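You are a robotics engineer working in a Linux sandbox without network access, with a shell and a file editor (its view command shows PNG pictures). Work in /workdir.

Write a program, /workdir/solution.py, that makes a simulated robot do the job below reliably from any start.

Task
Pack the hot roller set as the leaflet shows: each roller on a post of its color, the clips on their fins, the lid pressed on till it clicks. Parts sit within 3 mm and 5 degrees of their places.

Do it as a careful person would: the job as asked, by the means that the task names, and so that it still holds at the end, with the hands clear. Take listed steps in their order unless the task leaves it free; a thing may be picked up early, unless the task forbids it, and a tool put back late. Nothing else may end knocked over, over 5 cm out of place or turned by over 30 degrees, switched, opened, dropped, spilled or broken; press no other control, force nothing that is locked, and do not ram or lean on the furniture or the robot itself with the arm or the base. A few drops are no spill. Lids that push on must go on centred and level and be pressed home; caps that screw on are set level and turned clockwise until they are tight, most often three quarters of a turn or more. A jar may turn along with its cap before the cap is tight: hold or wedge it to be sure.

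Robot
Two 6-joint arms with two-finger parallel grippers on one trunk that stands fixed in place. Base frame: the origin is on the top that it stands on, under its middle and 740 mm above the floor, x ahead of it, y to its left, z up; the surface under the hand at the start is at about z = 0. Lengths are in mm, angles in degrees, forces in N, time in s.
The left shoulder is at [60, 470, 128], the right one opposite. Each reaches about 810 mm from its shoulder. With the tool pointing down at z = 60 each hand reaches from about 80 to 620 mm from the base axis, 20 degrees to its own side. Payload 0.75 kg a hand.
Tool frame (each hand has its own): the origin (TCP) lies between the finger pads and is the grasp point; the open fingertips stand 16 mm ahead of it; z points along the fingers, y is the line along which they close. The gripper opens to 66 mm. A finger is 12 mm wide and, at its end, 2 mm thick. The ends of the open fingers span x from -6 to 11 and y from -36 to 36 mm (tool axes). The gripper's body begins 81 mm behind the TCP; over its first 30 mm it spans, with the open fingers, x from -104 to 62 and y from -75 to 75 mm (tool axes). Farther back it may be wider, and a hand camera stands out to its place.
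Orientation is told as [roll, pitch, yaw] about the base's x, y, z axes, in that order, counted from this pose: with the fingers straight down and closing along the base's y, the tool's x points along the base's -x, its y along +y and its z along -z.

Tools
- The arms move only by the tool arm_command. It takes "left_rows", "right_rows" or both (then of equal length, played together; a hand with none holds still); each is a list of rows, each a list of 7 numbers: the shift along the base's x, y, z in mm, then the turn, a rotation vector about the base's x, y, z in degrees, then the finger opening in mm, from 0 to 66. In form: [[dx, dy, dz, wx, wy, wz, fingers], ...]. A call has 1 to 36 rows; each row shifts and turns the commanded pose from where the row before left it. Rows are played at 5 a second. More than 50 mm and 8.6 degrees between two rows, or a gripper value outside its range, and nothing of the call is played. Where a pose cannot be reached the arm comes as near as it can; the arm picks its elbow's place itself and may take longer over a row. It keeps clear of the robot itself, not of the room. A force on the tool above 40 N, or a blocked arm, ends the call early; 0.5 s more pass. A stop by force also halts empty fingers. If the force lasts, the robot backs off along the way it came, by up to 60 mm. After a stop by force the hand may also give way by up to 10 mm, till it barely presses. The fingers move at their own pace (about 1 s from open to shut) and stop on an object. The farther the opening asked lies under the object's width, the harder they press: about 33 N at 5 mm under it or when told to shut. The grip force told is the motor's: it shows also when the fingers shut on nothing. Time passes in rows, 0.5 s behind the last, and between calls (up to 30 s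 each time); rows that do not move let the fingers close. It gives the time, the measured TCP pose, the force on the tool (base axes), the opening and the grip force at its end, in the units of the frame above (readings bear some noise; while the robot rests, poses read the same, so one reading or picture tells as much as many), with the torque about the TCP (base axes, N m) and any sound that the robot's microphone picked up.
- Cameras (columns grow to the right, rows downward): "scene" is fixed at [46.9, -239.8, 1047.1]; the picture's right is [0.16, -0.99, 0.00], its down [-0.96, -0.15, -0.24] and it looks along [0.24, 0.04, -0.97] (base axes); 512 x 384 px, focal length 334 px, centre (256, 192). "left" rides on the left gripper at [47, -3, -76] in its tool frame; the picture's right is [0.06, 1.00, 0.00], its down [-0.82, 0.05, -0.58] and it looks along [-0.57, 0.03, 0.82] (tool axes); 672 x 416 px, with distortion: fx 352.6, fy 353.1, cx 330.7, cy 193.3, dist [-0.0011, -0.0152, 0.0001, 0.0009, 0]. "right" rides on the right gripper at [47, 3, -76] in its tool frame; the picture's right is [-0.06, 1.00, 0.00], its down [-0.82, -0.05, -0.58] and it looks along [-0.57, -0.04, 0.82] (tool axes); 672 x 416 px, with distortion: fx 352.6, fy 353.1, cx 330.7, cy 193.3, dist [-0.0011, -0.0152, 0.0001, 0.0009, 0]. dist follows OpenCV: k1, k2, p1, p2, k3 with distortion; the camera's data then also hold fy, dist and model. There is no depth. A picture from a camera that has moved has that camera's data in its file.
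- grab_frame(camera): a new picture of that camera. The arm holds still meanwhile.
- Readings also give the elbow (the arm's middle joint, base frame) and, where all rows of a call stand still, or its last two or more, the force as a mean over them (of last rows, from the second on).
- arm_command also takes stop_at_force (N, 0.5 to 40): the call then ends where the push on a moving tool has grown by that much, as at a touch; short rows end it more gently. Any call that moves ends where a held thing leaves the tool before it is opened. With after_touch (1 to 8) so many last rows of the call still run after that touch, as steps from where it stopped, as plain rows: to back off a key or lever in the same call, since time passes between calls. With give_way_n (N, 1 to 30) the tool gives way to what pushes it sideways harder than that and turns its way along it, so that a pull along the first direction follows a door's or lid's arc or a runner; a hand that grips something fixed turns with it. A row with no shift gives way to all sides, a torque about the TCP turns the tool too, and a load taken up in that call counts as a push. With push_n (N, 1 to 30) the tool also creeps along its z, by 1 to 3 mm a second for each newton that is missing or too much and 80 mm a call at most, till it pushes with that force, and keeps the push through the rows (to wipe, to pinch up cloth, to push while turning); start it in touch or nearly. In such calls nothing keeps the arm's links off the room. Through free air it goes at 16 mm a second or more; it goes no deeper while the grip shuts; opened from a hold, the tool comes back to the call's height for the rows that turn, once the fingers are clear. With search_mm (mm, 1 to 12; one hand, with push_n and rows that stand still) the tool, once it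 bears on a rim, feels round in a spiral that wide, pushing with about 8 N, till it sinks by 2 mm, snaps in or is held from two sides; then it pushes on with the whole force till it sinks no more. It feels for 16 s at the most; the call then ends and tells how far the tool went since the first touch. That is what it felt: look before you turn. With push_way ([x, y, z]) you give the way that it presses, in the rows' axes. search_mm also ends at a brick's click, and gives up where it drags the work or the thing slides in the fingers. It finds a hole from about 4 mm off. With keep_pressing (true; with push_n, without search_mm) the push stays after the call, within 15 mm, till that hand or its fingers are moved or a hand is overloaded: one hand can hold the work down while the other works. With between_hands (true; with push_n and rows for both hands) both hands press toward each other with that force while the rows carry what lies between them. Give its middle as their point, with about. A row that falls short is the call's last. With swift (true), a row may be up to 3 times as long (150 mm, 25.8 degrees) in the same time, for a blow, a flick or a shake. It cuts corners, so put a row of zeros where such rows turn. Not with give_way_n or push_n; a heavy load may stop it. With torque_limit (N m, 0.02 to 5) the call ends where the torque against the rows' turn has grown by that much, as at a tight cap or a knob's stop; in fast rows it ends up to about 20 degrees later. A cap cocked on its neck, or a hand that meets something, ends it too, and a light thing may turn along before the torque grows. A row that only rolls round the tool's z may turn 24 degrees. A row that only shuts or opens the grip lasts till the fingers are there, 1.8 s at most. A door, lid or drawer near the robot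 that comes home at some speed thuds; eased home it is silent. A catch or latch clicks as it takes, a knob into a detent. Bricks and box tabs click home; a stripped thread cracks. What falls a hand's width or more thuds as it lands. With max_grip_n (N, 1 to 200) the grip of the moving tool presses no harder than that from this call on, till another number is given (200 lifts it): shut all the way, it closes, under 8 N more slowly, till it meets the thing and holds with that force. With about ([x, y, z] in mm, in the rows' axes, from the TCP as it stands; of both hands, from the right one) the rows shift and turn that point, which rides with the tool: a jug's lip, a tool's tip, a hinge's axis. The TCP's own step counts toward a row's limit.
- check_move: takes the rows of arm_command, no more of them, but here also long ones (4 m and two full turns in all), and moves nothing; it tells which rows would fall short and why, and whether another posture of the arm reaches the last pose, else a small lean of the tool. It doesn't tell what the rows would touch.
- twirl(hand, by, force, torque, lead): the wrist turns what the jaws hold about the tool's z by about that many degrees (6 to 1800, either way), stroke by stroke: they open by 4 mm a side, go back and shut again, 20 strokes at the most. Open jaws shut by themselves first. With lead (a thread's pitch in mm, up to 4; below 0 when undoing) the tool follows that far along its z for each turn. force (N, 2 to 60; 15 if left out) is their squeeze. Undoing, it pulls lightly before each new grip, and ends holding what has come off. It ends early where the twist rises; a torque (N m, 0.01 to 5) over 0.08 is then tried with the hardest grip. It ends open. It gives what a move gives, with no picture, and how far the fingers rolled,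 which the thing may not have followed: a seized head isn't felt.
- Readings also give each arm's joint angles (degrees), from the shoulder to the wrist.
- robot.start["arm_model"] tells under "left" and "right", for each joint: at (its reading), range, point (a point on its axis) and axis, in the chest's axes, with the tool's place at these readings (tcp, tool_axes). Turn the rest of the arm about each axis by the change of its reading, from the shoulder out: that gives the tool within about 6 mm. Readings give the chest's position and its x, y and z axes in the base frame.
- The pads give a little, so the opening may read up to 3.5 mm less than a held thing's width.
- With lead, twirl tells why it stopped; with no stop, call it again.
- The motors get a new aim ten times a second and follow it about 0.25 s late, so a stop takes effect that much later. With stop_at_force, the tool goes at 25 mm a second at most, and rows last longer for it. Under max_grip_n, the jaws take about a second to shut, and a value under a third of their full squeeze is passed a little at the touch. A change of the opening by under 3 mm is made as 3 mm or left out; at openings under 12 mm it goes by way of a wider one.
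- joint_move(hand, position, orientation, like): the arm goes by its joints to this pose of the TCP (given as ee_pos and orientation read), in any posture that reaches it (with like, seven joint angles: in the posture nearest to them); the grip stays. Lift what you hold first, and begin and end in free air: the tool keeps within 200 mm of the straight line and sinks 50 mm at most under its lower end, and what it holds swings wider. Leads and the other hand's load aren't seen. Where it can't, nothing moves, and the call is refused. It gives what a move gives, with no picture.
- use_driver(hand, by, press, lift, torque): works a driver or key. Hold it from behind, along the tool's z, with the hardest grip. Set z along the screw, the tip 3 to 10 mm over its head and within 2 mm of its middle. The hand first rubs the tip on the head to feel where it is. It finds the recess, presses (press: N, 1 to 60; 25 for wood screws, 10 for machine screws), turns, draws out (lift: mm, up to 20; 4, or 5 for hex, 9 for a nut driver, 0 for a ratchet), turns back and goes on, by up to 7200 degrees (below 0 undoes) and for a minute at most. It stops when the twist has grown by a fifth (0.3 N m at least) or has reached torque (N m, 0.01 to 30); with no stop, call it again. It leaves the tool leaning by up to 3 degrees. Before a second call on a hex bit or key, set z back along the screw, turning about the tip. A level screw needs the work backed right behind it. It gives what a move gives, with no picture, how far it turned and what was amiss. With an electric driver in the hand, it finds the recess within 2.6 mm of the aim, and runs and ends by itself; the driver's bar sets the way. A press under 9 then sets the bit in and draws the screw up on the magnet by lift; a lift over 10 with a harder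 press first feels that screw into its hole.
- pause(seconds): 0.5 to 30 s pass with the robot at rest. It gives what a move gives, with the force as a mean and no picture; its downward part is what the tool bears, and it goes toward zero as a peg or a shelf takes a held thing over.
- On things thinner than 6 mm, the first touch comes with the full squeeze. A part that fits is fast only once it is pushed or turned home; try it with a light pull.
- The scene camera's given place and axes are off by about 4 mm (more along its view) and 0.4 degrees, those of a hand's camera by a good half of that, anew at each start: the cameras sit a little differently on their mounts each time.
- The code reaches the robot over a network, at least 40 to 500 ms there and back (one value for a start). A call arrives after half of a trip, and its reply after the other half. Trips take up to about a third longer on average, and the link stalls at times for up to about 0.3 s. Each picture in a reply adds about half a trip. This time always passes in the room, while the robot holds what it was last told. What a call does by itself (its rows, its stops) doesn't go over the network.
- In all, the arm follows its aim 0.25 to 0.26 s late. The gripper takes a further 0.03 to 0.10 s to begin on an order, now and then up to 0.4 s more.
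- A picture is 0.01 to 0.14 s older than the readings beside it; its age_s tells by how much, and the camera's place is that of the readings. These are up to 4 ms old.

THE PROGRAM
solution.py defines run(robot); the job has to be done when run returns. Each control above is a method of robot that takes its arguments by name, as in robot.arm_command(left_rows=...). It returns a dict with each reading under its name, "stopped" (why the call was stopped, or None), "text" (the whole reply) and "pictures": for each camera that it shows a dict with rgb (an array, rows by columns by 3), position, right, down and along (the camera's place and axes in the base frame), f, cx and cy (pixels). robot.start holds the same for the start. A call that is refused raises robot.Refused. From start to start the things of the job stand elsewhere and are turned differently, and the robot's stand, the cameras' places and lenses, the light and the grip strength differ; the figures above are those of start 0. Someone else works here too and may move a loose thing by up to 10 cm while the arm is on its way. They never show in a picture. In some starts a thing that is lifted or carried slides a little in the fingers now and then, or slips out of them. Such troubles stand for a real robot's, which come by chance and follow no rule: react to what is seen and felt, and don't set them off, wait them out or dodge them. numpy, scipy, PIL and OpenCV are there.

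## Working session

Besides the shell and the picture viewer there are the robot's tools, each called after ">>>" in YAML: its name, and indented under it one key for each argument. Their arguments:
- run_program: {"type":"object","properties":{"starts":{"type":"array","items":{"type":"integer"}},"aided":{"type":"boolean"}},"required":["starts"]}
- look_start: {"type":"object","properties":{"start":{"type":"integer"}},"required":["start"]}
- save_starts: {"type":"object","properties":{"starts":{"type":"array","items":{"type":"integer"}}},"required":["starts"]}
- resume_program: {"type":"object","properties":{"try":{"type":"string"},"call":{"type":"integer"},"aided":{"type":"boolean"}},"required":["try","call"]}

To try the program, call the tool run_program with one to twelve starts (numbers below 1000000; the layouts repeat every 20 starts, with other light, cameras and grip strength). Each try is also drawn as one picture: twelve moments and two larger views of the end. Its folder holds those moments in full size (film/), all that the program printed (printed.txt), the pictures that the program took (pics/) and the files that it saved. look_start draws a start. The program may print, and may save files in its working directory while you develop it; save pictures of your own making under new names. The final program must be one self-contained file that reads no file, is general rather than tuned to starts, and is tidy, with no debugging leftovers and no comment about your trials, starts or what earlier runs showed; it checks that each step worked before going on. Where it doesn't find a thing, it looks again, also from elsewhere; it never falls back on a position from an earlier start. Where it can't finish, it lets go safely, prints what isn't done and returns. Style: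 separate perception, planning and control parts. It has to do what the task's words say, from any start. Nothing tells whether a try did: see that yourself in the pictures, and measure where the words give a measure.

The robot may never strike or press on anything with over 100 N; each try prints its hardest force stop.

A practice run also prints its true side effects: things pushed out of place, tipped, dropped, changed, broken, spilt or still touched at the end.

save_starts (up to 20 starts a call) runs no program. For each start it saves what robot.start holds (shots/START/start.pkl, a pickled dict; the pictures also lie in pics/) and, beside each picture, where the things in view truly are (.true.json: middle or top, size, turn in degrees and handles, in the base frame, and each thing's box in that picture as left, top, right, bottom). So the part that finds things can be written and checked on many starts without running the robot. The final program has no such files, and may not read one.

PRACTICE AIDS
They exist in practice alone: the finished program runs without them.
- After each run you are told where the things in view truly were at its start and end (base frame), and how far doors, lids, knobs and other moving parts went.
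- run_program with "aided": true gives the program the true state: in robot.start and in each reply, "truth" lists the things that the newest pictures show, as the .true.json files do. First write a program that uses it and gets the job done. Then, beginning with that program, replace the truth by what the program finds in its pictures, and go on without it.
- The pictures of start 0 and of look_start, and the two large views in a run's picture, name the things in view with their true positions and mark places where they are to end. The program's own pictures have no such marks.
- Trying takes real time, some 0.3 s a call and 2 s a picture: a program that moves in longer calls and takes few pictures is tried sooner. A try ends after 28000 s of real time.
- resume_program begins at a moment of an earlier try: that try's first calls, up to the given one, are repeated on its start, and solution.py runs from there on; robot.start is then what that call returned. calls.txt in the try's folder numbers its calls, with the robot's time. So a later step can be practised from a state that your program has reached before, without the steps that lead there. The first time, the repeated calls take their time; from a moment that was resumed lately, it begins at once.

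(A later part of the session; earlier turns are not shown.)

```bash
cd /workdir && cat src/30_perception.py
```

```text
# ==================================================================================================
# Perception
# ==================================================================================================

PALETTE = {"teal": (40, 135, 120), "purple": (105, 62, 140), "pink": (205, 95, 125),
           "orange": (160, 80, 25), "white": (215, 205, 195), "dark": (55, 52, 50),
           "steel": (160, 150, 140), "lilac": (135, 112, 108), "ground": (185, 160, 125)}
LOOKS = list(PALETTE)
HUES = {"teal": (165, 26, 0.14), "purple": (54, 26, 0.17), "pink": (-5, 21, 0.27), "orange": (-60, 16, 0.58)}


def contrast(inside, outside):
    """The mix of red, green and blue that falls from one look to the other, and little at a shadow."""
    first, second = np.array(PALETTE[inside], float), np.array(PALETTE[outside], float)
    pair = {inside, outside}
    if inside == outside or pair in ({"steel", "white"}, {"steel", "ground"}):
        return np.zeros(3)
    if "dark" in pair or pair == {"lilac", "white"}:
        return unit(first - second)
    if inside in HUES and outside not in HUES:
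        return unit(first - unit(second) * (first @ unit(second)))
    if outside in HUES and inside not in HUES:
        return unit(unit(first) * (second @ unit(first)) - second)
    return unit(unit(first) - unit(second))


CONTRASTS = np.array([[contrast(inside, outside) for outside in LOOKS] for inside in LOOKS])


class View:
    """A picture, the pose of its camera, and which of its pixels the robot hides."""

    def __init__(self, picture, balance=(1, 1, 1)):
        self.rgb = cv2.GaussianBlur(picture["rgb"] * np.array(balance, np.float32), (0, 0), 0.8)
        self.size = np.array(self.rgb.shape[1::-1])
        self.matrix = np.array([[picture["f"], 0, picture["cx"]],
                                [0, picture.get("fy", picture["f"]), picture["cy"]], [0, 0, 1]])
        self.distortion = np.array(picture.get("dist", np.zeros(5)), float)
        axes = np.column_stack([picture["right"], picture["down"], picture["along"]])
        self.camera = pose(Rotation.from_matrix(axes).as_matrix(), picture["position"])
        self.hidden = np.zeros(self.rgb.shape[:2], bool)
        self.colours = self.sort_colours()

    def sort_colours(self):
        logs = np.log(self.rgb / np.array(PALETTE["white"], np.float32) + 0.03)
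        red, blue = logs[..., 0] - logs[..., 1], logs[..., 2] - (logs[..., 0] + logs[..., 1]) / 2
        hue, strength = np.degrees(np.arctan2(blue, red)), np.hypot(red, blue)
        lit = self.rgb.max(2) > 22
        return {name: lit & (abs(wrap(hue - middle)) < spread) & (strength > least)
                for name, (middle, spread, least) in HUES.items()}

    def unmasked(self):
        view = copy(self)
        view.hidden = np.zeros_like(self.hidden)
        return view

    @property
    def place(self):
        return self.camera[:3, 3]

    def ahead(self, points):
        return (points - self.place) @ self.camera[:3, 2]

    def project(self, points):
        seen = (np.asarray(points, float) - self.place) @ self.camera[:3, :3]
        depth = np.maximum(seen[..., 2], 1.0)
        x, y = np.clip(seen[..., 0] / depth, -20, 20), np.clip(seen[..., 1] / depth, -20, 20)
        k1, k2, p1, p2, k3 = self.distortion
        square = np.minimum(x * x + y * y, 2.0)
        gain = 1 + square * (k1 + square * (k2 + square * k3))
        bent = np.stack([x * gain + 2 * p1 * x * y + p2 * (square + 2 * x * x),
                         y * gain + 2 * p2 * x * y + p1 * (square + 2 * y * y)], -1)
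        return bent * np.diag(self.matrix)[:2] + self.matrix[:2, 2]

    def rays(self, pixels):
        flat = cv2.undistortPoints(np.array(pixels, float).reshape(-1, 1, 2), self.matrix, self.distortion)
        rays = np.column_stack([flat.reshape(-1, 2), np.ones(len(flat))]) @ self.camera[:3, :3].T
        return rays / np.linalg.norm(rays, axis=1, keepdims=True)

    def at_height(self, pixels, height):
        rays = self.rays(pixels)
        return self.place + rays * ((height - self.place[2]) / np.minimum(rays[:, 2], -1e-3))[:, None]

    def shows(self, pixels, border=4):
        """Which of these pixels lie in the picture and are not hidden by the robot."""
        inside = ((pixels > border) & (pixels < self.size - 1 - border)).all(-1)
        columns, rows = np.moveaxis(np.clip(pixels, 0, self.size - 1).astype(int), -1, 0)
        return inside & ~self.hidden[rows, columns]

    def sample(self, image, pixels):
        pixels = pixels.astype(np.float32)
        return cv2.remap(image.astype(np.float32, copy=False), pixels[..., 0], pixels[..., 1], cv2.INTER_LINEAR)


def trace(view, pixels, things):
    """The solid that each pixel shows (None for the ground), and how far away it is."""
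    rays = view.rays(pixels)
    nearest, met = np.full(len(rays), np.inf), np.full(len(rays), None)
    for thing in things:
        origin, local = apply(inverse(thing.pose), view.place), rays @ thing.pose[:3, :3]
        for solid in thing.shape.solids:
            depth = solid.depths(origin, local)
            nearer = depth < nearest
            nearest[nearer], met[nearer] = depth[nearer], solid
    return met, nearest


def outline(view, thing, spacing=3.0):
    """Points along the outlines of the thing's solids, their outward normals, and their solids."""
    points, normals, solids = [np.zeros((0, 3))], [np.zeros((0, 2))], []
    for solid in thing.shape.solids:
        corners = apply(thing.pose, solid.points)
        if view.ahead(corners).max() < 15:
            continue
        pixels = view.project(corners)
        first = cv2.convexHull(pixels.astype(np.float32), returnPoints=False).ravel()
        second = np.roll(first, -1)
        sides = pixels[second] - pixels[first]
        lengths = np.linalg.norm(sides, axis=1) + 1e-9
        ends = np.r_[0, np.cumsum(lengths)]
        along = np.arange(spacing / 2, ends[-1], max(spacing, ends[-1] / 600))
        side = np.searchsorted(ends, along) - 1
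        share = ((along - ends[side]) / lengths[side])[:, None]
        depths = view.ahead(corners)[:, None]
        near, far = (1 - share) / depths[first[side]], share / depths[second[side]]
        valid = (np.minimum(depths[first[side]], depths[second[side]]) > 15).ravel()
        points.append(((near * corners[first[side]] + far * corners[second[side]]) / (near + far))[valid])
        normals.append((sides[side, ::-1] * [1, -1] / lengths[side, None])[valid])
        solids += [solid] * int(valid.sum())
    return np.vstack(points), np.vstack(normals), np.array(solids, object)


def find_edges(view, things, others, reach):
    """Seek the things' outlines in the picture, up to reach pixels from where they should be.

    Gives the outline points that ought to show, their normals, and how far out each edge was
    found (nan where there is none).
    """
    points, normals, solids = (np.concatenate(part) for part in zip(*(outline(view, t) for t in things)))
    pixels = view.project(points)
    keep = view.shows(pixels)
    points, normals, solids, pixels = points[keep], normals[keep], solids[keep], pixels[keep]
    if not keep.any():
        return points, normals, np.zeros(0)
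    inner, inner_depth = trace(view, pixels - 0.7 * normals, things + others)
    outer, outer_depth = trace(view, pixels + 1.5 * normals, things + others)
    depth = np.linalg.norm(points - view.place, axis=1)
    mix = CONTRASTS[[LOOKS.index(solid.look) for solid in solids],
                    [LOOKS.index(solid.look if solid else "ground") for solid in outer]]
    keep = (inner == solids) & (inner_depth > depth - 40) & (outer_depth > depth - 6) & mix.any(1)
    points, normals, pixels, mix = points[keep], normals[keep], pixels[keep], mix[keep]
    if not keep.any():
        return points, normals, np.zeros(0)
    steps = np.arange(-reach - 1, reach + 1.01, 0.5)
    profile = np.einsum("nsc,nc->ns", view.sample(view.rgb, pixels[:, None] + steps[:, None] * normals[:, None]), mix)
    fall, steps = profile[:, :-2] - profile[:, 2:], steps[1:-1]
    best = (fall * np.exp(-0.5 * (steps / reach) ** 2))[:, 1:-1].argmax(1) + 1
    before, peak, after = (fall[np.arange(len(best)), best + k] for k in (-1, 0, 1))
    offsets = steps[best] + np.clip(0.25 * (before - after) / np.minimum(before - 2 * peak + after, -1e-6), -0.5, 0.5)
    found = (peak > 0.5 + 0.01 * abs(profile).max(1)) & (best > 1) & (best < len(steps) - 2)
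    return points, normals, np.where(found, offsets, np.nan)


@dataclass
class Fit:
    motion: np.ndarray          # takes the things from where they were thought to be to where they are
    edges: int                  # how many outline points lie on an edge
    expected: int               # how many ought to
    information: np.ndarray     # of a small turn about the first thing's middle, and a shift

    @property
    def share(self):
        return self.edges / max(self.expected, 1)


def fit_outlines(views, things, others, spread, axes=np.eye(3), reaches=(8, 6, 4, 3, 2, 2)):
    """Move the things, as one body, till their outlines lie on the pictures' edges.

    spread tells how far they may be turned about and shifted along the axes.
    """
    pivot, step = things[0].middle, np.zeros(6)
    both = np.kron(np.eye(2), axes)
    prior = both @ np.diag(1 / np.array(spread, float) ** 2) @ both.T
    for reach in reaches:
        moved = [Thing(thing.shape, nudged(thing.pose, step, pivot)) for thing in things]
        slopes, offsets = [], []
        for view in views:
            points, normals, found = find_edges(view, moved, others, reach)
            pixels, centre = view.project(points), moved[0].middle
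            slopes.append(np.column_stack(
                [((view.project(apply(nudged(np.eye(4), small, centre), points)) - pixels) * normals).sum(1) / 0.01
                 for small in 0.01 * np.eye(6)]))
            offsets.append(found)
        slopes, offsets = np.vstack(slopes), np.concatenate(offsets)
        expected, slopes, offsets = len(offsets), slopes[~np.isnan(offsets)], offsets[~np.isnan(offsets)]
        change, scale = np.zeros(6), max(reach / 4, 0.6)
        for width in (2 * scale, scale, scale):
            weights = 0.5 / (1 + ((offsets - slopes @ change) / width) ** 2) / max(scale, 1)
            information = slopes.T @ (slopes * weights[:, None])
            change = np.linalg.solve(information + prior, slopes.T @ (weights * offsets) - prior @ step)
        step = step + change
    edges = int((abs(offsets - slopes @ change) < 1.2).sum())
    return Fit(nudged(np.eye(4), step, pivot), edges, expected, information)


def search_case(view):
    """The case's pose by its pattern of coloured discs, and how much of the pattern was seen."""
    cell, half = 2.5, 44
    xs, ys = np.arange(40, 640, cell), np.arange(-450, 450, cell)
    deck = BOARD_TOP + DECK_HEIGHT
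    pixels = view.project(np.stack([*np.meshgrid(xs, ys, indexing="ij"), np.full((len(xs), len(ys)), deck)], -1))
    maps = np.dstack([view.sample(view.colours[colour] & ~view.hidden, pixels) for colour in POST_ROWS])
    best = (0.0, None)
    for yaw in range(0, 360, 4):
        pattern = np.zeros((2 * half + 1, 2 * half + 1, 3), np.float32)
        cv2.circle(pattern, (half, half), half, (-0.5, -0.5, -0.5), -1)
        for k, (colour, x) in enumerate(POST_ROWS.items()):
            radius = (ROLLER_RADIUS[colour] + 1.7) / cell
            for y in POST_COLUMNS:
                row, column, _ = about_z(yaw) @ [x, y - POST_COLUMNS[1], 0] / cell + half
                cv2.circle(pattern, (round(column), round(row)), round(radius),
                           tuple(np.where(np.arange(3) == k, (16 / cell / radius) ** 2, -0.5)), -1)
        _, score, _, (column, row) = cv2.minMaxLoc(cv2.matchTemplate(maps, pattern, cv2.TM_CCORR))
        if score > best[0]:
            middle = pose(about_z(yaw), [xs[row + half], ys[column + half], deck])
            best = (score, middle @ pose(place=[0, -POST_COLUMNS[1], 0]))
    return best[1], best[0] / (9 * np.pi * (16 / cell) ** 2)


def white_balance(view, case):
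    """The gains that give the case's deck its proper white."""
    deck = ~grown(~paint(view, [case], "white") | view.hidden, 4)
    gains = np.array(PALETTE["white"]) / np.median(view.rgb[deck], axis=0)
    return gains / gains.mean()


def search_lid(view, in_bounds):
    """The poses that the lid may have, by dark bars like its handle; the likeliest first."""
    cell, half = 2.5, 24
    xs, ys = np.arange(20, 660, cell), np.arange(-500, 720, cell)
    level = BOARD_TOP + LID_HEIGHT - 8
    pixels = view.project(np.stack([*np.meshgrid(xs, ys, indexing="ij"), np.full((len(xs), len(ys)), level)], -1))
    shown = view.shows(pixels)
    light = np.log(view.sample(view.rgb.mean(2), pixels) + 10)
    dark = np.where(shown, np.clip(np.median(light[shown]) - light, 0, 0.8), 0.3).astype(np.float32)
    scores, yaws = [], np.arange(0, 180, 6)
    for yaw in yaws:
        bar, rim = (cv2.fillConvexPoly(np.zeros((2 * half + 1, 2 * half + 1), np.float32), np.round(
            (rectangle(*size) @ about_z(yaw)[:2, :2].T / cell + half)[:, ::-1]).astype(np.int32), 1)
            for size in ((14, 68), (50, 108)))
        scores.append(cv2.matchTemplate(dark, bar / bar.sum() - (rim - bar) / (rim - bar).sum(), cv2.TM_CCORR))
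    best, which, poses = np.max(scores, 0), np.argmax(scores, 0), []
    for _ in range(4):
        _, score, _, (column, row) = cv2.minMaxLoc(best)
        place = np.array([xs[row + half], ys[column + half], BOARD_TOP])
        if score > 0.2 and in_bounds(place):
            poses.append(pose(about_z(yaws[which[row, column]]), place))
        cv2.circle(best, (column, row), half, 0, -1)
    return poses


def align_colours(view, things, reach=45):
    """The small turn of the things about the camera that lays their colours best on the picture's."""
    score = np.zeros((2 * reach + 1, 2 * reach + 1), np.float32)
    for colour in HUES:
        painted = paint(view, things, colour)
        if painted.any():
            seen = np.where(view.hidden, 0.3, view.colours[colour]).astype(np.float32)
            score += cv2.matchTemplate(np.pad(seen, reach, constant_values=0.3), painted.astype(np.float32),
                                       cv2.TM_CCORR)
    shift = np.array(cv2.minMaxLoc(cv2.GaussianBlur(score, (0, 0), 2))[3]) - reach
    pixel = np.clip(view.project(things[0].middle), 0, view.size)
    rotation = turn_onto(*view.rays([pixel, pixel + shift]))
    return pose(rotation, view.place - rotation @ view.place)


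def paint(view, things, look=None):
    """The pixels that show the things, or only those of their solids that have this look."""
    canvas = np.zeros(view.hidden.shape, np.uint8)
    for thing in sorted(things, key=lambda thing: (thing.shape is not CASE, -length(thing.middle - view.place))):
        level = apply(inverse(thing.pose), view.place)[2]
        for solid in sorted(thing.shape.solids, key=lambda solid: -abs(solid.points[:, 2] - level).min()):
            corners = apply(thing.pose, solid.points)
            if view.ahead(corners).max() > 15:
                hull = cv2.convexHull(np.round(view.project(corners) * 8).astype(np.int32))
                cv2.fillConvexPoly(canvas, hull, int(look in (None, solid.look)), shift=3)
    return canvas > 0


def grown(mask, by):
    return cv2.dilate(mask.astype(np.uint8), np.ones((2 * by + 1, 2 * by + 1), np.uint8)) > 0


def evidence(view, colour, known):
    """For each pixel: 1 where it has the colour, -1 where it has none, 0 where it cannot tell."""
    coloured = np.any(list(view.colours.values()), axis=0)
    votes = np.where(view.colours[colour], 1, np.where(coloured, -0.3, -1)).astype(np.float32)
    in_front = [thing for thing in known if thing.shape is not CASE]
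    votes[view.hidden | grown(paint(view, known, colour), 4) | paint(view, in_front, "white")] = 0
    return votes


def support(views, votes, thing):
    """The votes for the thing, the pixels that could vote, and about how many it covers in all."""
    total = np.zeros(3)
    for view, own in zip(views, votes):
        painted, corners = paint(view, [thing], thing.shape.colour), thing.corners
        if painted.any():
            pixels = view.project(corners).astype(np.float32)
            inside = max(paint(view, [thing]).sum(), 1) / cv2.contourArea(cv2.convexHull(pixels))
            total += own[painted].sum(), np.count_nonzero(own[painted]), painted.sum() / min(inside / 0.8, 1)
    return total


def lay_on_blob(view, votes, thing, reach):
    """The thing moved along the ground, by up to reach pixels, to where it gets most votes."""
    painted = paint(view, [thing], thing.shape.colour).astype(np.uint8)
    left, top, width, height = cv2.boundingRect(painted)
    if not width:
        return thing
    around = np.pad(votes, reach)[top:top + height + 2 * reach, left:left + width + 2 * reach]
    score = cv2.matchTemplate(around, painted[top:top + height, left:left + width].astype(np.float32), cv2.TM_CCORR)
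    shift = np.array(cv2.minMaxLoc(cv2.GaussianBlur(score, (0, 0), 1))[3]) - reach
    place = view.at_height([view.project(thing.middle) + shift], thing.middle[2])[0]
    return Thing(thing.shape, shifted(thing.pose, place - thing.middle))


def explain_blob(views, votes, k, pixel, shape, ground):
    """The way of lying that fits best with a blob of the k-th view, and how well it fits (up to 1)."""
    best, view = (-np.inf, 0.0, None), views[k]
    for rest, period in shape.rests:
        for yaw in range(0, period, 15):
            thing, floor = resting(shape, about_z(yaw) @ rest, np.zeros(3)), BOARD_TOP
            for _ in range(2):
                floor = ground(view.at_height([pixel], floor + thing.middle[2])[0])
            place = view.at_height([pixel], floor + thing.middle[2])[0]
            thing = Thing(shape, shifted(thing.pose, place - thing.middle))
            reach = int(0.7 * shape.radius * view.matrix[0, 0] / length(place - view.place))
            thing = lay_on_blob(view, votes[k], lay_on_blob(view, votes[k], thing, reach), reach // 3)
            score, voters, _ = support(views, votes, thing)
            score -= 0.1 * voters * (thing.tilt > 45)
            if score > best[0]:
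                best = (score, score / max(voters, 1), thing)
        if best[1] > 0.78:
            break
    return best[2], best[1]


def find_parts(views, shape, known, ground, in_bounds):
    """The parts of this shape that the views show besides the known things, each with its fit."""
    found, spent = [], [np.zeros_like(view.hidden) for view in views]
    for _ in range(8):
        votes = [evidence(view, shape.colour, known + [thing for thing, _ in found]) for view in views]
        blobs = []
        for k, view in enumerate(views):
            free = cv2.morphologyEx(((votes[k] > 0) & ~spent[k]).astype(np.uint8), cv2.MORPH_OPEN, np.ones((3, 3)))
            count, labels, stats, centres = cv2.connectedComponentsWithStats(free)
            for label in range(1, count):
                place = view.at_height([centres[label]], 35)[0]
                area = stats[label, 4] * (length(place - view.place) / view.matrix[0, 0]) ** 2
                if 70 < area < 9000 and stats[label, 4] > 25 and in_bounds(place):
                    blobs.append((stats[label, 4], k, centres[label], labels, label))
        if not blobs:
            break
        _, k, pixel, labels, label = max(blobs, key=lambda blob: blob[0])
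        thing, quality = explain_blob(views, votes, k, pixel, shape, ground)
        _, voters, whole = support(views, votes, thing)
        if quality > 0.4 and voters > 0.35 * whole:
            found.append((thing, quality))
        else:
            spent[k] |= labels == label
    return found


def slide_to_colour(view, held, fingers, known):
    """The held thing slid and turned between the pads to where it best covers its colour."""
    axes, pivot = fingers.pose[:3, :3], apply(fingers.pose, PAD)
    if held.shape is LID:
        look, light = "dark", view.rgb.max(2)
        votes = np.where(light < 0.3 * np.percentile(light, 85), 1, -1) * ~paint(view, [fingers])
    else:
        look, votes = held.shape.colour, evidence(view, held.shape.colour, known)

    def slid(x):
        return Thing(held.shape, nudged(held.pose, np.r_[axes @ [0, x[0], 0], axes @ [x[1], 0, x[2]]], pivot))

    @lru_cache(maxsize=None)
    def score(x):
        return votes[paint(view, [slid(x)], look)].sum() - 2 * length(x) ** 2

    best = (0, 0, 0)
    for step in (6, 6, 6, 6, 3, 3, 3, 1.5, 1.5, 1.5):
        best = max(product(*((x, x - step, x + step) for x in best)), key=score)
    return slid(best)


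def fit_held(view, held, fingers, known):
    """The held thing as the hand's camera shows it, and the share of its outline that was found."""
    view, axes, others = view.unmasked(), fingers.pose[:3, :3], known + [fingers]
    stayed = fit_outlines([view], [held], others, (0.3, 0.2, 0.5, 1, 1, 1), axes, (10, 8, 6, 4, 3, 2))
    start = slide_to_colour(view, held, fingers, known)
    slid = fit_outlines([view], [start], others, (0.5, 3, 1, 3, 1, 3), axes, (10, 8, 6, 4, 3, 2))
    thing, fit = (start, slid) if slid.edges > 1.15 * stayed.edges else (held, stayed)
    return Thing(thing.shape, fit.motion @ thing.pose), fit.share


class Calibration:
    """Turns an arm's readings into its true pose: joint offsets, sag, and how the camera sits."""

    SPREAD = np.array([2.0] * 6 + [0.5] * 2 + [0.25] * 3 + [1.7] * 3)

    def __init__(self, kinematics):
        self.kinematics, self.values = kinematics, np.zeros(len(self.SPREAD))

    def offsets(self, joints, values):
        upper, fore = np.sin(np.radians([joints[1], joints[1] + joints[2]]))
        return values[:6] + [0, values[6] * (upper + 0.45 * fore), values[7] * fore, 0, 0, 0]

    def true_pose(self, read):
        joints = self.kinematics.joints(read)
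        return self.kinematics.forward(joints + self.offsets(joints, self.values))

    def read_pose(self, true):
        joints = self.kinematics.joints(true)
        return self.kinematics.forward(joints - self.offsets(joints - self.values[:6], self.values))

    def camera(self, joints, mount, values=None):
        values = self.values if values is None else values
        tool = self.kinematics.forward(joints + self.offsets(joints, values))
        return tool @ mount @ pose(turn(values[8:11]), values[11:])


@dataclass
class Sighting:
    """The case as one hand's camera saw it."""
    calibration: Calibration
    joints: np.ndarray
    mount: np.ndarray
    case: np.ndarray            # in the camera's frame
    weight: np.ndarray          # turns an error of that pose into standard deviations


def sighting(calibration, joints, mount, view, case, fit):
    both = np.kron(np.eye(2), view.camera[:3, :3])
    covariance = np.linalg.inv(both.T @ fit.information @ both + 1e-4 * np.eye(6))
    covariance += np.diag([0.1, 0.1, 0.07, 0.25, 0.25, 0.4]) ** 2
    return Sighting(calibration, joints, mount, inverse(view.camera) @ case,
                    np.linalg.cholesky(np.linalg.inv(covariance)).T)


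def calibrate(sightings, case):
    """Set the arms' calibrations so that all sightings agree. Gives the case's pose and each misfit."""
    arms = list({id(seen.calibration): seen.calibration for seen in sightings}.values())
    count = len(Calibration.SPREAD)

    def placed(x):
        return pose(about_z(x[0]), x[1:4])

    def errors(x):
        rows = []
        for seen in sightings:
            values = x[4 + count * arms.index(seen.calibration):][:count]
            local = inverse(seen.calibration.camera(seen.joints, seen.mount, values)) @ placed(x)
            shift = apply(local, CASE.middle) - apply(seen.case, CASE.middle)
            rows.append(seen.weight @ np.r_[turn_of(local[:3, :3] @ seen.case[:3, :3].T), shift])
        return np.array(rows)

    def residuals(x):
        misfit = errors(x)
        misfit = misfit / (1 + (misfit ** 2).mean(1, keepdims=True) / 9) ** 0.25
        return np.r_[misfit.ravel(), x[4:] / np.tile(Calibration.SPREAD, len(arms)),
                     (x[3] - BOARD_TOP - DECK_HEIGHT) / 0.5]

    guess = np.concatenate([[heading(case[:3, 0])], case[:3, 3]] + [arm.values for arm in arms])
    x = least_squares(residuals, guess, max_nfev=30).x
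    for k, arm in enumerate(arms):
        arm.values = x[4 + count * k:][:count]
    return placed(x), np.sqrt((errors(x) ** 2).mean(1))
```

```bash
cd /workdir && cat src/35_scene.py
```

```text
class Scene:
    """What is known of the things on the bench."""

    def __init__(self, shoulders, case):
        self.case, self.bench = Thing(CASE, case), Thing(BENCH, pose(place=[*case[:2, 3], 0]))
        self.bases = [Thing(ARM_BASE, pose(place=[*shoulder[:2], 0])) for shoulder in shoulders]
        self.loose, self.filled = [], []

    def seated(self, slot):
        return Thing(slot.shape, self.case.pose @ pose(place=slot.place))

    def packed(self, but=None):
        """The case and what is in it."""
        return [self.case] + [self.seated(slot) for slot in self.filled if slot is not but]

    def things(self, but=None):
        return [thing for thing in self.packed() + self.loose + self.bases if thing is not but]

    def loose_of(self, shape):
        return [thing for thing in self.loose if thing.shape is shape]

    def ground(self, place):
        """The height of what lies under this place."""
        if CASE.solids[1].distances(apply(inverse(self.case.pose), [place]) * [1, 1, 0] - UP)[0] < 0:
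            return self.case.pose[2, 3]
        return BOARD_TOP * (abs(place - self.bench.pose[:3, 3])[:2] < np.array(BOARD_SIZE) / 2).all()

    def in_bounds(self, place):
        x, y, _ = place - self.bench.pose[:3, 3]
        return -380 < x < (185 if abs(y) < 280 else 240) and abs(y) < 560

    def spots(self, xs, ys):
        places = [self.bench.pose[:3, 3] + [x, y, 0] for x in xs for y in ys]
        return [place + self.ground(place) * UP for place in places]

    def shared_spots(self):
        """Places in front of the case that both hands reach."""
        return self.spots((-130, -195), np.arange(-100, 101, 25) - self.bench.pose[1, 3])

    def spare_spots(self):
        return self.spots((-110, -50, 10, 70), range(-330, -150, 40))

    def lid_spots(self):
        return self.spots((-50, 0, 40), (265, 285, -285))

    def update(self, views):
        """Note the loose parts that the views show, and forget those that are gone."""
        for shape in PARTS:
            old = self.loose_of(shape)
            rest = [thing for thing in self.loose if thing.shape is not shape]
            found = find_parts(views, shape, self.packed() + rest, self.ground, self.in_bounds)
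            new = [thing for thing, _ in sorted(found, key=lambda each: -each[1])]
            votes = [evidence(view, shape.colour, self.packed() + rest + new) for view in views]
            for thing in old:
                score, voters, whole = support(views, votes, thing)
                replaced = any(length(thing.middle - other.middle) < 25 for other in new)
                if not replaced and not (voters > 0.4 * whole and score < -0.4 * voters):
                    new.append(thing)
            self.loose = rest + new

    def update_lid(self, views):
        """Note where the lid stands, or forget it if the views do not show it."""
        old = self.loose_of(LID)
        self.loose = [thing for thing in self.loose if thing.shape is not LID]
        for guess in [lid.pose for lid in old] + search_lid(views[0], self.in_bounds):
            fit = fit_outlines(views, [Thing(LID, guess)], self.packed(), (0.3, 0.3, 6, 10, 10, 0.5),
                               reaches=(14, 10, 8, 6, 4, 3, 2))
            if fit.share > 0.6 and fit.edges > 130:
                self.loose.append(Thing(LID, fit.motion @ guess))
                break

    def refine(self, thing, views):
        """Fit a loose thing's pose to its outlines."""
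        tilt = 8 if thing.shape is CLIP else 0.3
        fit = fit_outlines(views, [thing], self.things(but=thing), (tilt, tilt, 10, 5, 5, 1.5))
        thing.pose = fit.motion @ thing.pose

    def confirm(self, thing, view):
        """Whether a close view has the loose thing still in its place; its pose is put right by it."""
        fit = fit_outlines([view], [thing], self.things(but=thing), (0.3, 0.3, 2, 1.5, 1.5, 0.7),
                           reaches=(12, 8, 6, 4, 3, 2))
        thing.pose = fit.motion @ thing.pose
        return fit.share > 0.45 or fit.expected < 25

    def fit_case(self, view, guess, spread):
        moved = [Thing(thing.shape, guess @ inverse(self.case.pose) @ thing.pose) for thing in self.packed(but=LID_SLOT)]
        return fit_outlines([view], moved, [], spread, reaches=(12, 8, 6, 4, 3, 2, 2))

    def locate_case(self, view):
        """Whether the view shows the case; the scene follows a case that has been moved."""
        def guesses():
            yield self.case.pose
            yield align_colours(view, self.packed(but=LID_SLOT)) @ self.case.pose
            yield search_case(view)[0]

        for guess in guesses():
            if guess is not None:
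                guess = levelled(guess, BOARD_TOP + DECK_HEIGHT)
                fit = self.fit_case(view, guess, (0.1, 0.1, 1.5, 4, 4, 0.7))
                if fit.share > 0.55 and fit.edges > 130:
                    self.case.pose = fit.motion @ guess
                    return True
        return False

    def confirm_case(self, view):
        """Whether a close view has the case still in its place; its pose is put right by it."""
        fit = self.fit_case(view, self.case.pose, (0.05, 0.05, 0.3, 2, 2, 0.7))
        if fit.share > 0.45 and fit.edges > 40:
            self.case.pose = fit.motion @ self.case.pose
        return fit.share > 0.45 or fit.expected < 90

    def sits_right(self, slot, view):
        """Whether the view shows the slot's thing home in its place."""
        seat, others = self.seated(slot), self.packed(but=slot)
        starts = [Thing(slot.shape, raised(seat.pose, height)) for height in (0, 4, 9)]
        fits = [(fit_outlines([view], [start], others, (0.5, 0.5, 1, 0.7, 0.7, 2), reaches=(5, 4, 3, 2, 2)), start)
                for start in starts]
        fit, start = max(fits, key=lambda each: each[0].edges)
        found = Thing(slot.shape, fit.motion @ start.pose)
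        return fit.share > 0.45 and fit.edges > 15 and length(found.middle - seat.middle) < 2.8 and found.tilt < 4.5
```

```bash
cd /workdir && cat src/40_planning.py src/50_control.py
```

```text
# ==================================================================================================
# Planning
# ==================================================================================================

TRAVEL_HEIGHT = 138.0                 # of the lowest point of a hand and its load; clear of all that stands
PLACING_LEAN = 36.0                   # the most that a hand leans while it puts a thing in its place
DETOUR_COST = 7.0                     # of setting a thing down on its way, in the units of an arm's strain


class Obstacles:
    """What a hand has to keep clear of."""

    def __init__(self, things, bench):
        self.cloud, self.bench = np.vstack([apply(thing.pose, thing.shape.skin) for thing in things]), bench
        self.rooms = {}

    def room(self, tool, opening):
        """How near the hand comes to the things, and how near to the bench."""
        key = (round(opening), *(tool[:3].round(2).ravel() + 0.0))
        if key not in self.rooms:
            hand = hand_shape(round(opening))
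            cloud = apply(inverse(tool), self.cloud)
            cloud = cloud[((hand.points.min(0) - 20 < cloud) & (cloud < hand.points.max(0) + 20)).all(1)]
            corners = apply(inverse(self.bench.pose) @ tool, hand.points)
            self.rooms[key] = (min(solid.distances(cloud).min(initial=20) for solid in hand.solids),
                               min(corners[:, 2].min(), *(solid.distances(corners).min() for solid in BENCH.solids)))
        return self.rooms[key]

    def tightness(self, tool, width):
        """The cost of having the hand there, shut on a thing so wide."""
        beside, under = self.room(tool, width)
        return (max(14 - beside, 0) / 5) ** 2 + (max(6 - under, 0) / 3) ** 2 if beside > 3.5 and under > 1.5 else np.inf

    def opening(self, tool, width):
        """How far the fingers may open there."""
        return width + 2 * float(np.clip(self.room(tool, width)[0] / 2, 2.5, 10))


@dataclass
class Transfer:
    """One pick and place."""
    cost: float
    arm: object
    thing: Thing
    grip: np.ndarray                  # the tool's pose in the thing's frame
    width: float
    goal: np.ndarray
    slot: Slot = None                 # None where the thing is only set down on its way


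def leans(tools):
    return np.degrees(np.arccos(np.clip(-tools[..., 2, 2], -1, 1)))


def effort(arm, tools, lowest):
    """The cost of these tool poses, and of lifting from them a thing whose lowest point is so high."""
    above = tools.copy()
    above[..., 2, 3] += TRAVEL_HEIGHT - lowest
    return np.maximum(arm.kinematics.strain(tools), arm.kinematics.strain(above)) + (leans(tools) / 30) ** 2


def grips_on(thing):
    """The tool poses, in the thing's frame, that take it with the jaws about level, and their holds."""
    grips, holds = [], []
    up = thing.pose[2, :3]
    for hold in thing.shape.holds:
        if abs(up @ hold.across) < (0.2 if thing.shape in ROLLERS.values() else 0.5):
            down = unit(hold.across * (up @ hold.across) - up)
            for lean in range(-45, 61, 5):
                axes = np.column_stack([np.cross(hold.across, down), hold.across, down]) @ about_y(-lean)
                for short in (0, 4, 7):
                    grips.append(pose(axes, hold.point - axes @ (PAD + short * UP)))
                    holds.append(Hold(hold.point, hold.across, hold.width, hold.cost + short / 3))
    return np.array(grips), holds


def plan_transfer(thing, goals, arms, obstacles, most_lean=90.0):
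    """The easiest way for one hand to take the thing to one of the goals, or None."""
    grips, holds = grips_on(thing)
    if not holds or not goals:
        return None
    picks, places = thing.pose @ grips, np.array(goals)[:, None] @ grips
    costs = np.array([0.5 * effort(arm, picks, thing.lowest) + [hold.cost for hold in holds]
                      + effort(arm, places, Thing(thing.shape, goals[0]).lowest) for arm in arms])
    costs[:, leans(places) > most_lean] = np.inf
    best, enough = None, len(obstacles.rooms) + 120
    for index in np.argsort(costs, axis=None):
        a, g, k = np.unravel_index(index, costs.shape)
        cost, limit, width = costs[a, g, k], best.cost if best else np.inf, holds[k].width
        if cost >= limit or (best and len(obstacles.rooms) > enough):
            break
        cost += obstacles.tightness(picks[k], width)
        if cost < limit:
            cost += obstacles.tightness(places[g, k], width)
        if cost < limit:
            best = Transfer(cost, arms[a], thing, grips[k], width, goals[g])
    return best


def plan_placing(arm, goals, obstacles):
    """Which of the goals the held thing is easiest put at, as it sits in the hand; None if none will do."""
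    def cost(goal):
        tool = arm.putting(goal)
        strain = effort(arm, tool, Thing(arm.load.shape, goal).lowest)
        if strain == np.inf:
            return strain
        return strain + obstacles.tightness(tool, arm.load_width) + length(turn_of(tool @ inverse(arm.tool))) / 30
    best = min(goals, key=cost, default=None)
    return best if goals and cost(best) < np.inf else None


def slot_goals(case, slot):
    """The poses in which a thing fills the slot."""
    step = 15 if slot.shape in ROLLERS.values() else 180
    return [case.pose @ pose(about_z(yaw), slot.place) for yaw in range(0, 360, step)]


def room_at(spot, shape, others):
    """The gap that a thing of this shape leaves around itself there, however it is turned."""
    return min(np.linalg.norm((apply(other.pose, other.shape.skin) - spot)[:, :2], axis=1).min()
               for other in others) - shape.radius


def free_spots(thing, spots, others, count):
    """The spots nearest to the thing that have most room around them."""
    def crowding(spot):
        room = room_at(spot, thing.shape, others)
        return np.inf if room < 8 else max(55 - room, 0) + 0.05 * length(spot - thing.middle)
    ranked = sorted((crowding(spot), k) for k, spot in enumerate(spots))
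    return [spots[k] for cost, k in ranked[:count] if cost < np.inf]


def resting_goals(shape, spots, rests):
    return [resting(shape, about_z(yaw) @ rest, spot).pose for spot in spots for rest in rests for yaw in range(0, 360, 30)]


def plan_step(thing, slot, scene, arms):
    """The next transfer that brings the thing nearer to its slot, or None.

    If no hand can well take it straight there, it is stood upright where both hands reach it; if
    that cannot be done either, it is first laid where and how it can be stood up.
    """
    others = scene.things(but=thing)
    obstacles = Obstacles(others, scene.bench)
    upright, *lying = [rest for rest, _ in thing.shape.rests[:-1]] or [np.eye(3)]

    def detour(start, goals, penalty):
        transfer = plan_transfer(start, goals, arms, obstacles)
        if transfer:
            transfer.cost += penalty
        return transfer

    direct = plan_transfer(thing, slot_goals(scene.case, slot), arms, obstacles, PLACING_LEAN)
    if direct:
        direct.slot = slot
    shared = scene.shared_spots()
    waiting = thing.tilt < 30 and min(length((spot - thing.middle)[:2]) for spot in shared) < 25
    if (direct and direct.cost < DETOUR_COST) or waiting or thing.shape is LID:
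        return direct
    shared, spare = free_spots(thing, shared, others, 3), free_spots(thing, scene.spare_spots(), others, 5)
    if thing.tilt < 30:
        return cheapest(direct, detour(thing, resting_goals(thing.shape, shared, [upright]), DETOUR_COST))
    standing = resting_goals(thing.shape, shared + spare, [upright])
    stand_up = detour(thing, standing, DETOUR_COST)
    if stand_up:
        return stand_up
    handy = [goal for goal in resting_goals(thing.shape, spare[:1], lying) if detour(Thing(thing.shape, goal), standing, 0)]
    return detour(thing, handy, 3 * DETOUR_COST)


def cheapest(*transfers):
    return min(filter(None, transfers), key=lambda transfer: transfer.cost, default=None)


def lowest_point(tool, load=None):
    lowest = apply(tool, hand_shape(FULL_OPENING).points)[:, 2].min()
    return min(lowest, Thing(load.shape, tool @ load.pose).lowest) if load else lowest


def lifted(tool, load=None, height=TRAVEL_HEIGHT):
    return raised(tool, max(height - lowest_point(tool, load), 0))


def centred(held, grip):
    """The pose that a thing takes in the tool's frame once the jaws have squared and centred it."""
    point = apply(grip, PAD)
    squared = pose(turn_onto(held[:3, :3] @ grip[:3, 1], [0, 1, 0]) @ held[:3, :3])
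    return shifted(squared, apply(held, point) * [1, 0, 1] - apply(squared, point))


def plan_view(arm, point, distance, obstacles, swing=0, lean=10):
    """A tool pose whose camera looks at the point from about so far, or None.

    swing is the wished angle between the line of sight and the line from the shoulder.
    """
    radial = heading(point - arm.kinematics.shoulder)
    choices = [(s, l) for s in range(-90, 91, 15) for l in range(-30, 56, 5)]
    axes = [tool_axes(radial + s, l) for s, l in choices]
    tools = np.array([lifted(pose(each, point - each @ (CAMERA + distance * SIGHT))) for each in axes])
    costs = 0.5 * arm.kinematics.strain(tools) + [((s - swing) / 20) ** 2 + ((l - lean) / 10) ** 2 for s, l in choices]
    for k in np.argsort(costs):
        if costs[k] < np.inf and min(obstacles.room(tools[k], FULL_OPENING)) > 15:
            return tools[k]
    return None


def plan_close_view(axes, point, obstacles):
    """The nearest pose with these axes from which the hand's camera sees the point, well clear of everything."""
    for distance in range(170, 320, 10):
        tool = pose(axes, point - axes @ (CAMERA + distance * CLOSE_SIGHT))
        if min(obstacles.room(raised(tool, -15), FULL_OPENING)) > 12:
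            break
    return tool


def plan_hover(tool, load, point):
    """A pose on the way to the tool's one, high up, from where the camera sees the point past the load."""
    hover = raised(lifted(tool, load), 10)
    sight, camera = hover[:3, :3] @ CLOSE_SIGHT, apply(hover, CAMERA)
    aim = camera + sight * (point[2] - camera[2]) / min(sight[2], -0.6)
    return shifted(hover, (point - aim) * [1, 1, 0])


def plan_path(kinematics, start, goal, load):
    """Poses that lead up from the start, across at a safe height, and down to the goal."""
    first, last = lifted(start, load), lifted(goal, load)
    ends = kinematics.joints(np.array([first, last]))
    hump = min(length(last[:3, 3] - first[:3, 3]) / 12, 25)
    across = [lifted(kinematics.forward(ends[0] + share * (ends[1] - ends[0])), load,
                     TRAVEL_HEIGHT + hump * np.sin(np.pi * share)) for share in np.linspace(0, 1, 21)[1:-1]]
    return [first, *across, last, goal]


def pace(path, shift, spin):
    """Poses along the path, at most so many mm and degrees apart, starting and ending gently."""
    legs = [max(length(b[:3, 3] - a[:3, 3]) / shift, length(turn_of(b[:3, :3] @ a[:3, :3].T)) / spin, 1e-6)
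            for a, b in zip(path, path[1:])]
    ends, count = np.r_[0, np.cumsum(legs)], 1
    while True:
        steps = np.minimum(1, 0.4 * np.minimum(np.arange(count) + 1, 0.8 * (count - np.arange(count))))
        if steps.sum() >= ends[-1]:
            break
        count += 1
    marks = np.interp(np.cumsum(steps) * ends[-1] / steps.sum(), ends, np.arange(len(path)))
    return [between(path[k], path[k + 1], mark - k) for mark in marks for k in [min(int(mark), len(path) - 2)]]


# ==================================================================================================
# Control
# ==================================================================================================

class Setback(Exception):
    """A step that did not work, and can be tried anew."""


def softness(joints):
    """How far the arm's weight bends each joint, and how far friction lets it trail its command."""
    upper, fore = np.sin(np.radians(np.cumsum(joints[1:3])))
    weight = upper + 0.7 * fore
    return (np.array([0, 1.1 * weight, 0.44 * fore, 0, 0, 0]),
            np.array([0.16, 0.39 + 0.67 * abs(weight), 0.42, 0.1, 0.24, 0.18]))


def rows_along(commands, opening):
    """The rows that lead through these poses, none of them too long."""
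    rows = []
    for first, last in zip(commands, commands[1:]):
        shift, spin = (last - first)[:3, 3], turn_of(last[:3, :3] @ first[:3, :3].T)
        count = int(max(length(shift) / 49, length(spin) / 8.4)) + 1
        rows += [[*(np.r_[shift, spin] / count).round(4).tolist(), float(opening)]] * count
    return rows


class Arm:
    """One arm. Poses given to it and told by it are true ones, by its calibration.

    Every move starts from the last reading, so that going to the same goal again makes up for what
    was missing.
    """

    def __init__(self, robot, side):
        self.robot, self.side = robot, side
        self.kinematics = Kinematics(robot.start["arm_model"][side], np.array(robot.start["chest position"]))
        self.calibration, self.balance = Calibration(self.kinematics), np.ones(3)
        self.lead, self.opening = np.zeros(6), FULL_OPENING         # lead: of each joint's command over the joint
        self.load, self.load_width = None, 0.0                      # the thing held, posed in the tool's frame
        self.clicked = False
        self.note(robot.start)
        self.mount = inverse(self.read) @ View(robot.start["pictures"][side]).camera

    def note(self, reply):
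        axes = Rotation.from_euler("xyz", reply[f"{self.side}_orientation"], degrees=True).as_matrix()
        self.read = pose(axes @ POINTING_DOWN, reply[f"{self.side}_ee_pos"])
        self.width = reply[f"{self.side}_width"]
        self.clicked |= any(word in str(reply.get("heard")) for word in ("snap", "click"))

    @property
    def tool(self):
        return self.calibration.true_pose(self.read)

    @property
    def fingers(self):
        return Thing(fingers_shape(round(self.width)), self.tool)

    @property
    def carried(self):
        return Thing(self.load.shape, self.tool @ self.load.pose)

    @property
    def holding(self):
        return self.load is not None and self.width > 6

    def putting(self, goal):
        """The tool's pose that has the held thing at the goal."""
        return goal @ inverse(self.load.pose)

    def look(self):
        view = View(self.robot.grab_frame(camera=self.side)["pictures"][self.side], self.balance)
        self.read = view.camera @ inverse(self.mount)
        view.camera = self.calibration.camera(self.kinematics.joints(self.read), self.mount)
        hidden = paint(view, [self.fingers])
        if self.load:
            hidden |= paint(view, [self.carried], "dark" if self.load.shape is LID else None)
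        view.hidden = grown(hidden, 6)
        return view

    def send(self, rows, **options):
        """Play the rows. Gives why they were stopped, or None."""
        for start in range(0, len(rows), 36):
            reply = self.robot.arm_command(**{f"{self.side}_rows": rows[start:start + 36]}, **options)
            self.note(reply)
            if self.load and (not self.holding or "left the tool" in str(reply["stopped"])):
                raise Setback(f"the {self.load.shape.name} slipped out of the hand")
            if reply["stopped"]:
                return reply["stopped"]
        return None

    def follow(self, goals, shift, spin, opening=None, **options):
        """Go through these poses, leading each joint by its sag and slack. Gives why it was stopped, or None."""
        self.opening = self.opening if opening is None else min(opening, FULL_OPENING)
        path = pace([self.read, *map(self.calibration.read_pose, goals)], shift, spin)
        joints, commands = self.kinematics.joints(np.array([self.read, *path])), []
        steps = np.diff(joints, axis=0, prepend=joints[:1])
        for now, step in zip(joints, steps):
            sag, slack = softness(now)
            self.lead = np.clip(self.lead + 12 * step, -slack, slack)
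            commands.append(self.kinematics.forward(now - sag + self.lead))
        stopped = self.send(rows_along(commands, self.opening), **options)
        reached = self.kinematics.joints(self.read)
        sag, slack = softness(reached)
        pulled = (steps * (reached - joints[0]) >= 0).all(0) & (abs(reached - joints[0]) > 0.5)
        self.lead = np.clip(sag if stopped else self.lead + ~pulled * (joints[-1] - reached), -slack, slack)
        return stopped

    def go(self, *goals, opening=None, shift=25, spin=6):
        """Go through these poses in straight lines."""
        stopped = self.follow(goals, shift, spin, opening)
        if stopped:
            raise Setback(f"the {self.side} arm was {stopped}")

    def travel(self, goal, opening=None):
        """Go there over the top of everything."""
        self.go(*plan_path(self.kinematics, self.tool, goal, self.load), opening=opening, shift=42, spin=7.5)

    def feel(self, goal, force=9, shift=5):
        """Go slowly toward the goal till something pushes back with this force. Tells whether it did."""
        return bool(self.follow([goal], shift, 2, stop_at_force=force))

    def miss(self, goal, point):
        """How far this point of the tool's frame is from where the goal has it."""
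        return apply(goal, point) - apply(self.tool, point)

    def grip(self, opening):
        self.opening = min(opening, FULL_OPENING)
        self.send([[0, 0, 0, 0, 0, 0, float(self.opening)]] * 2)
```

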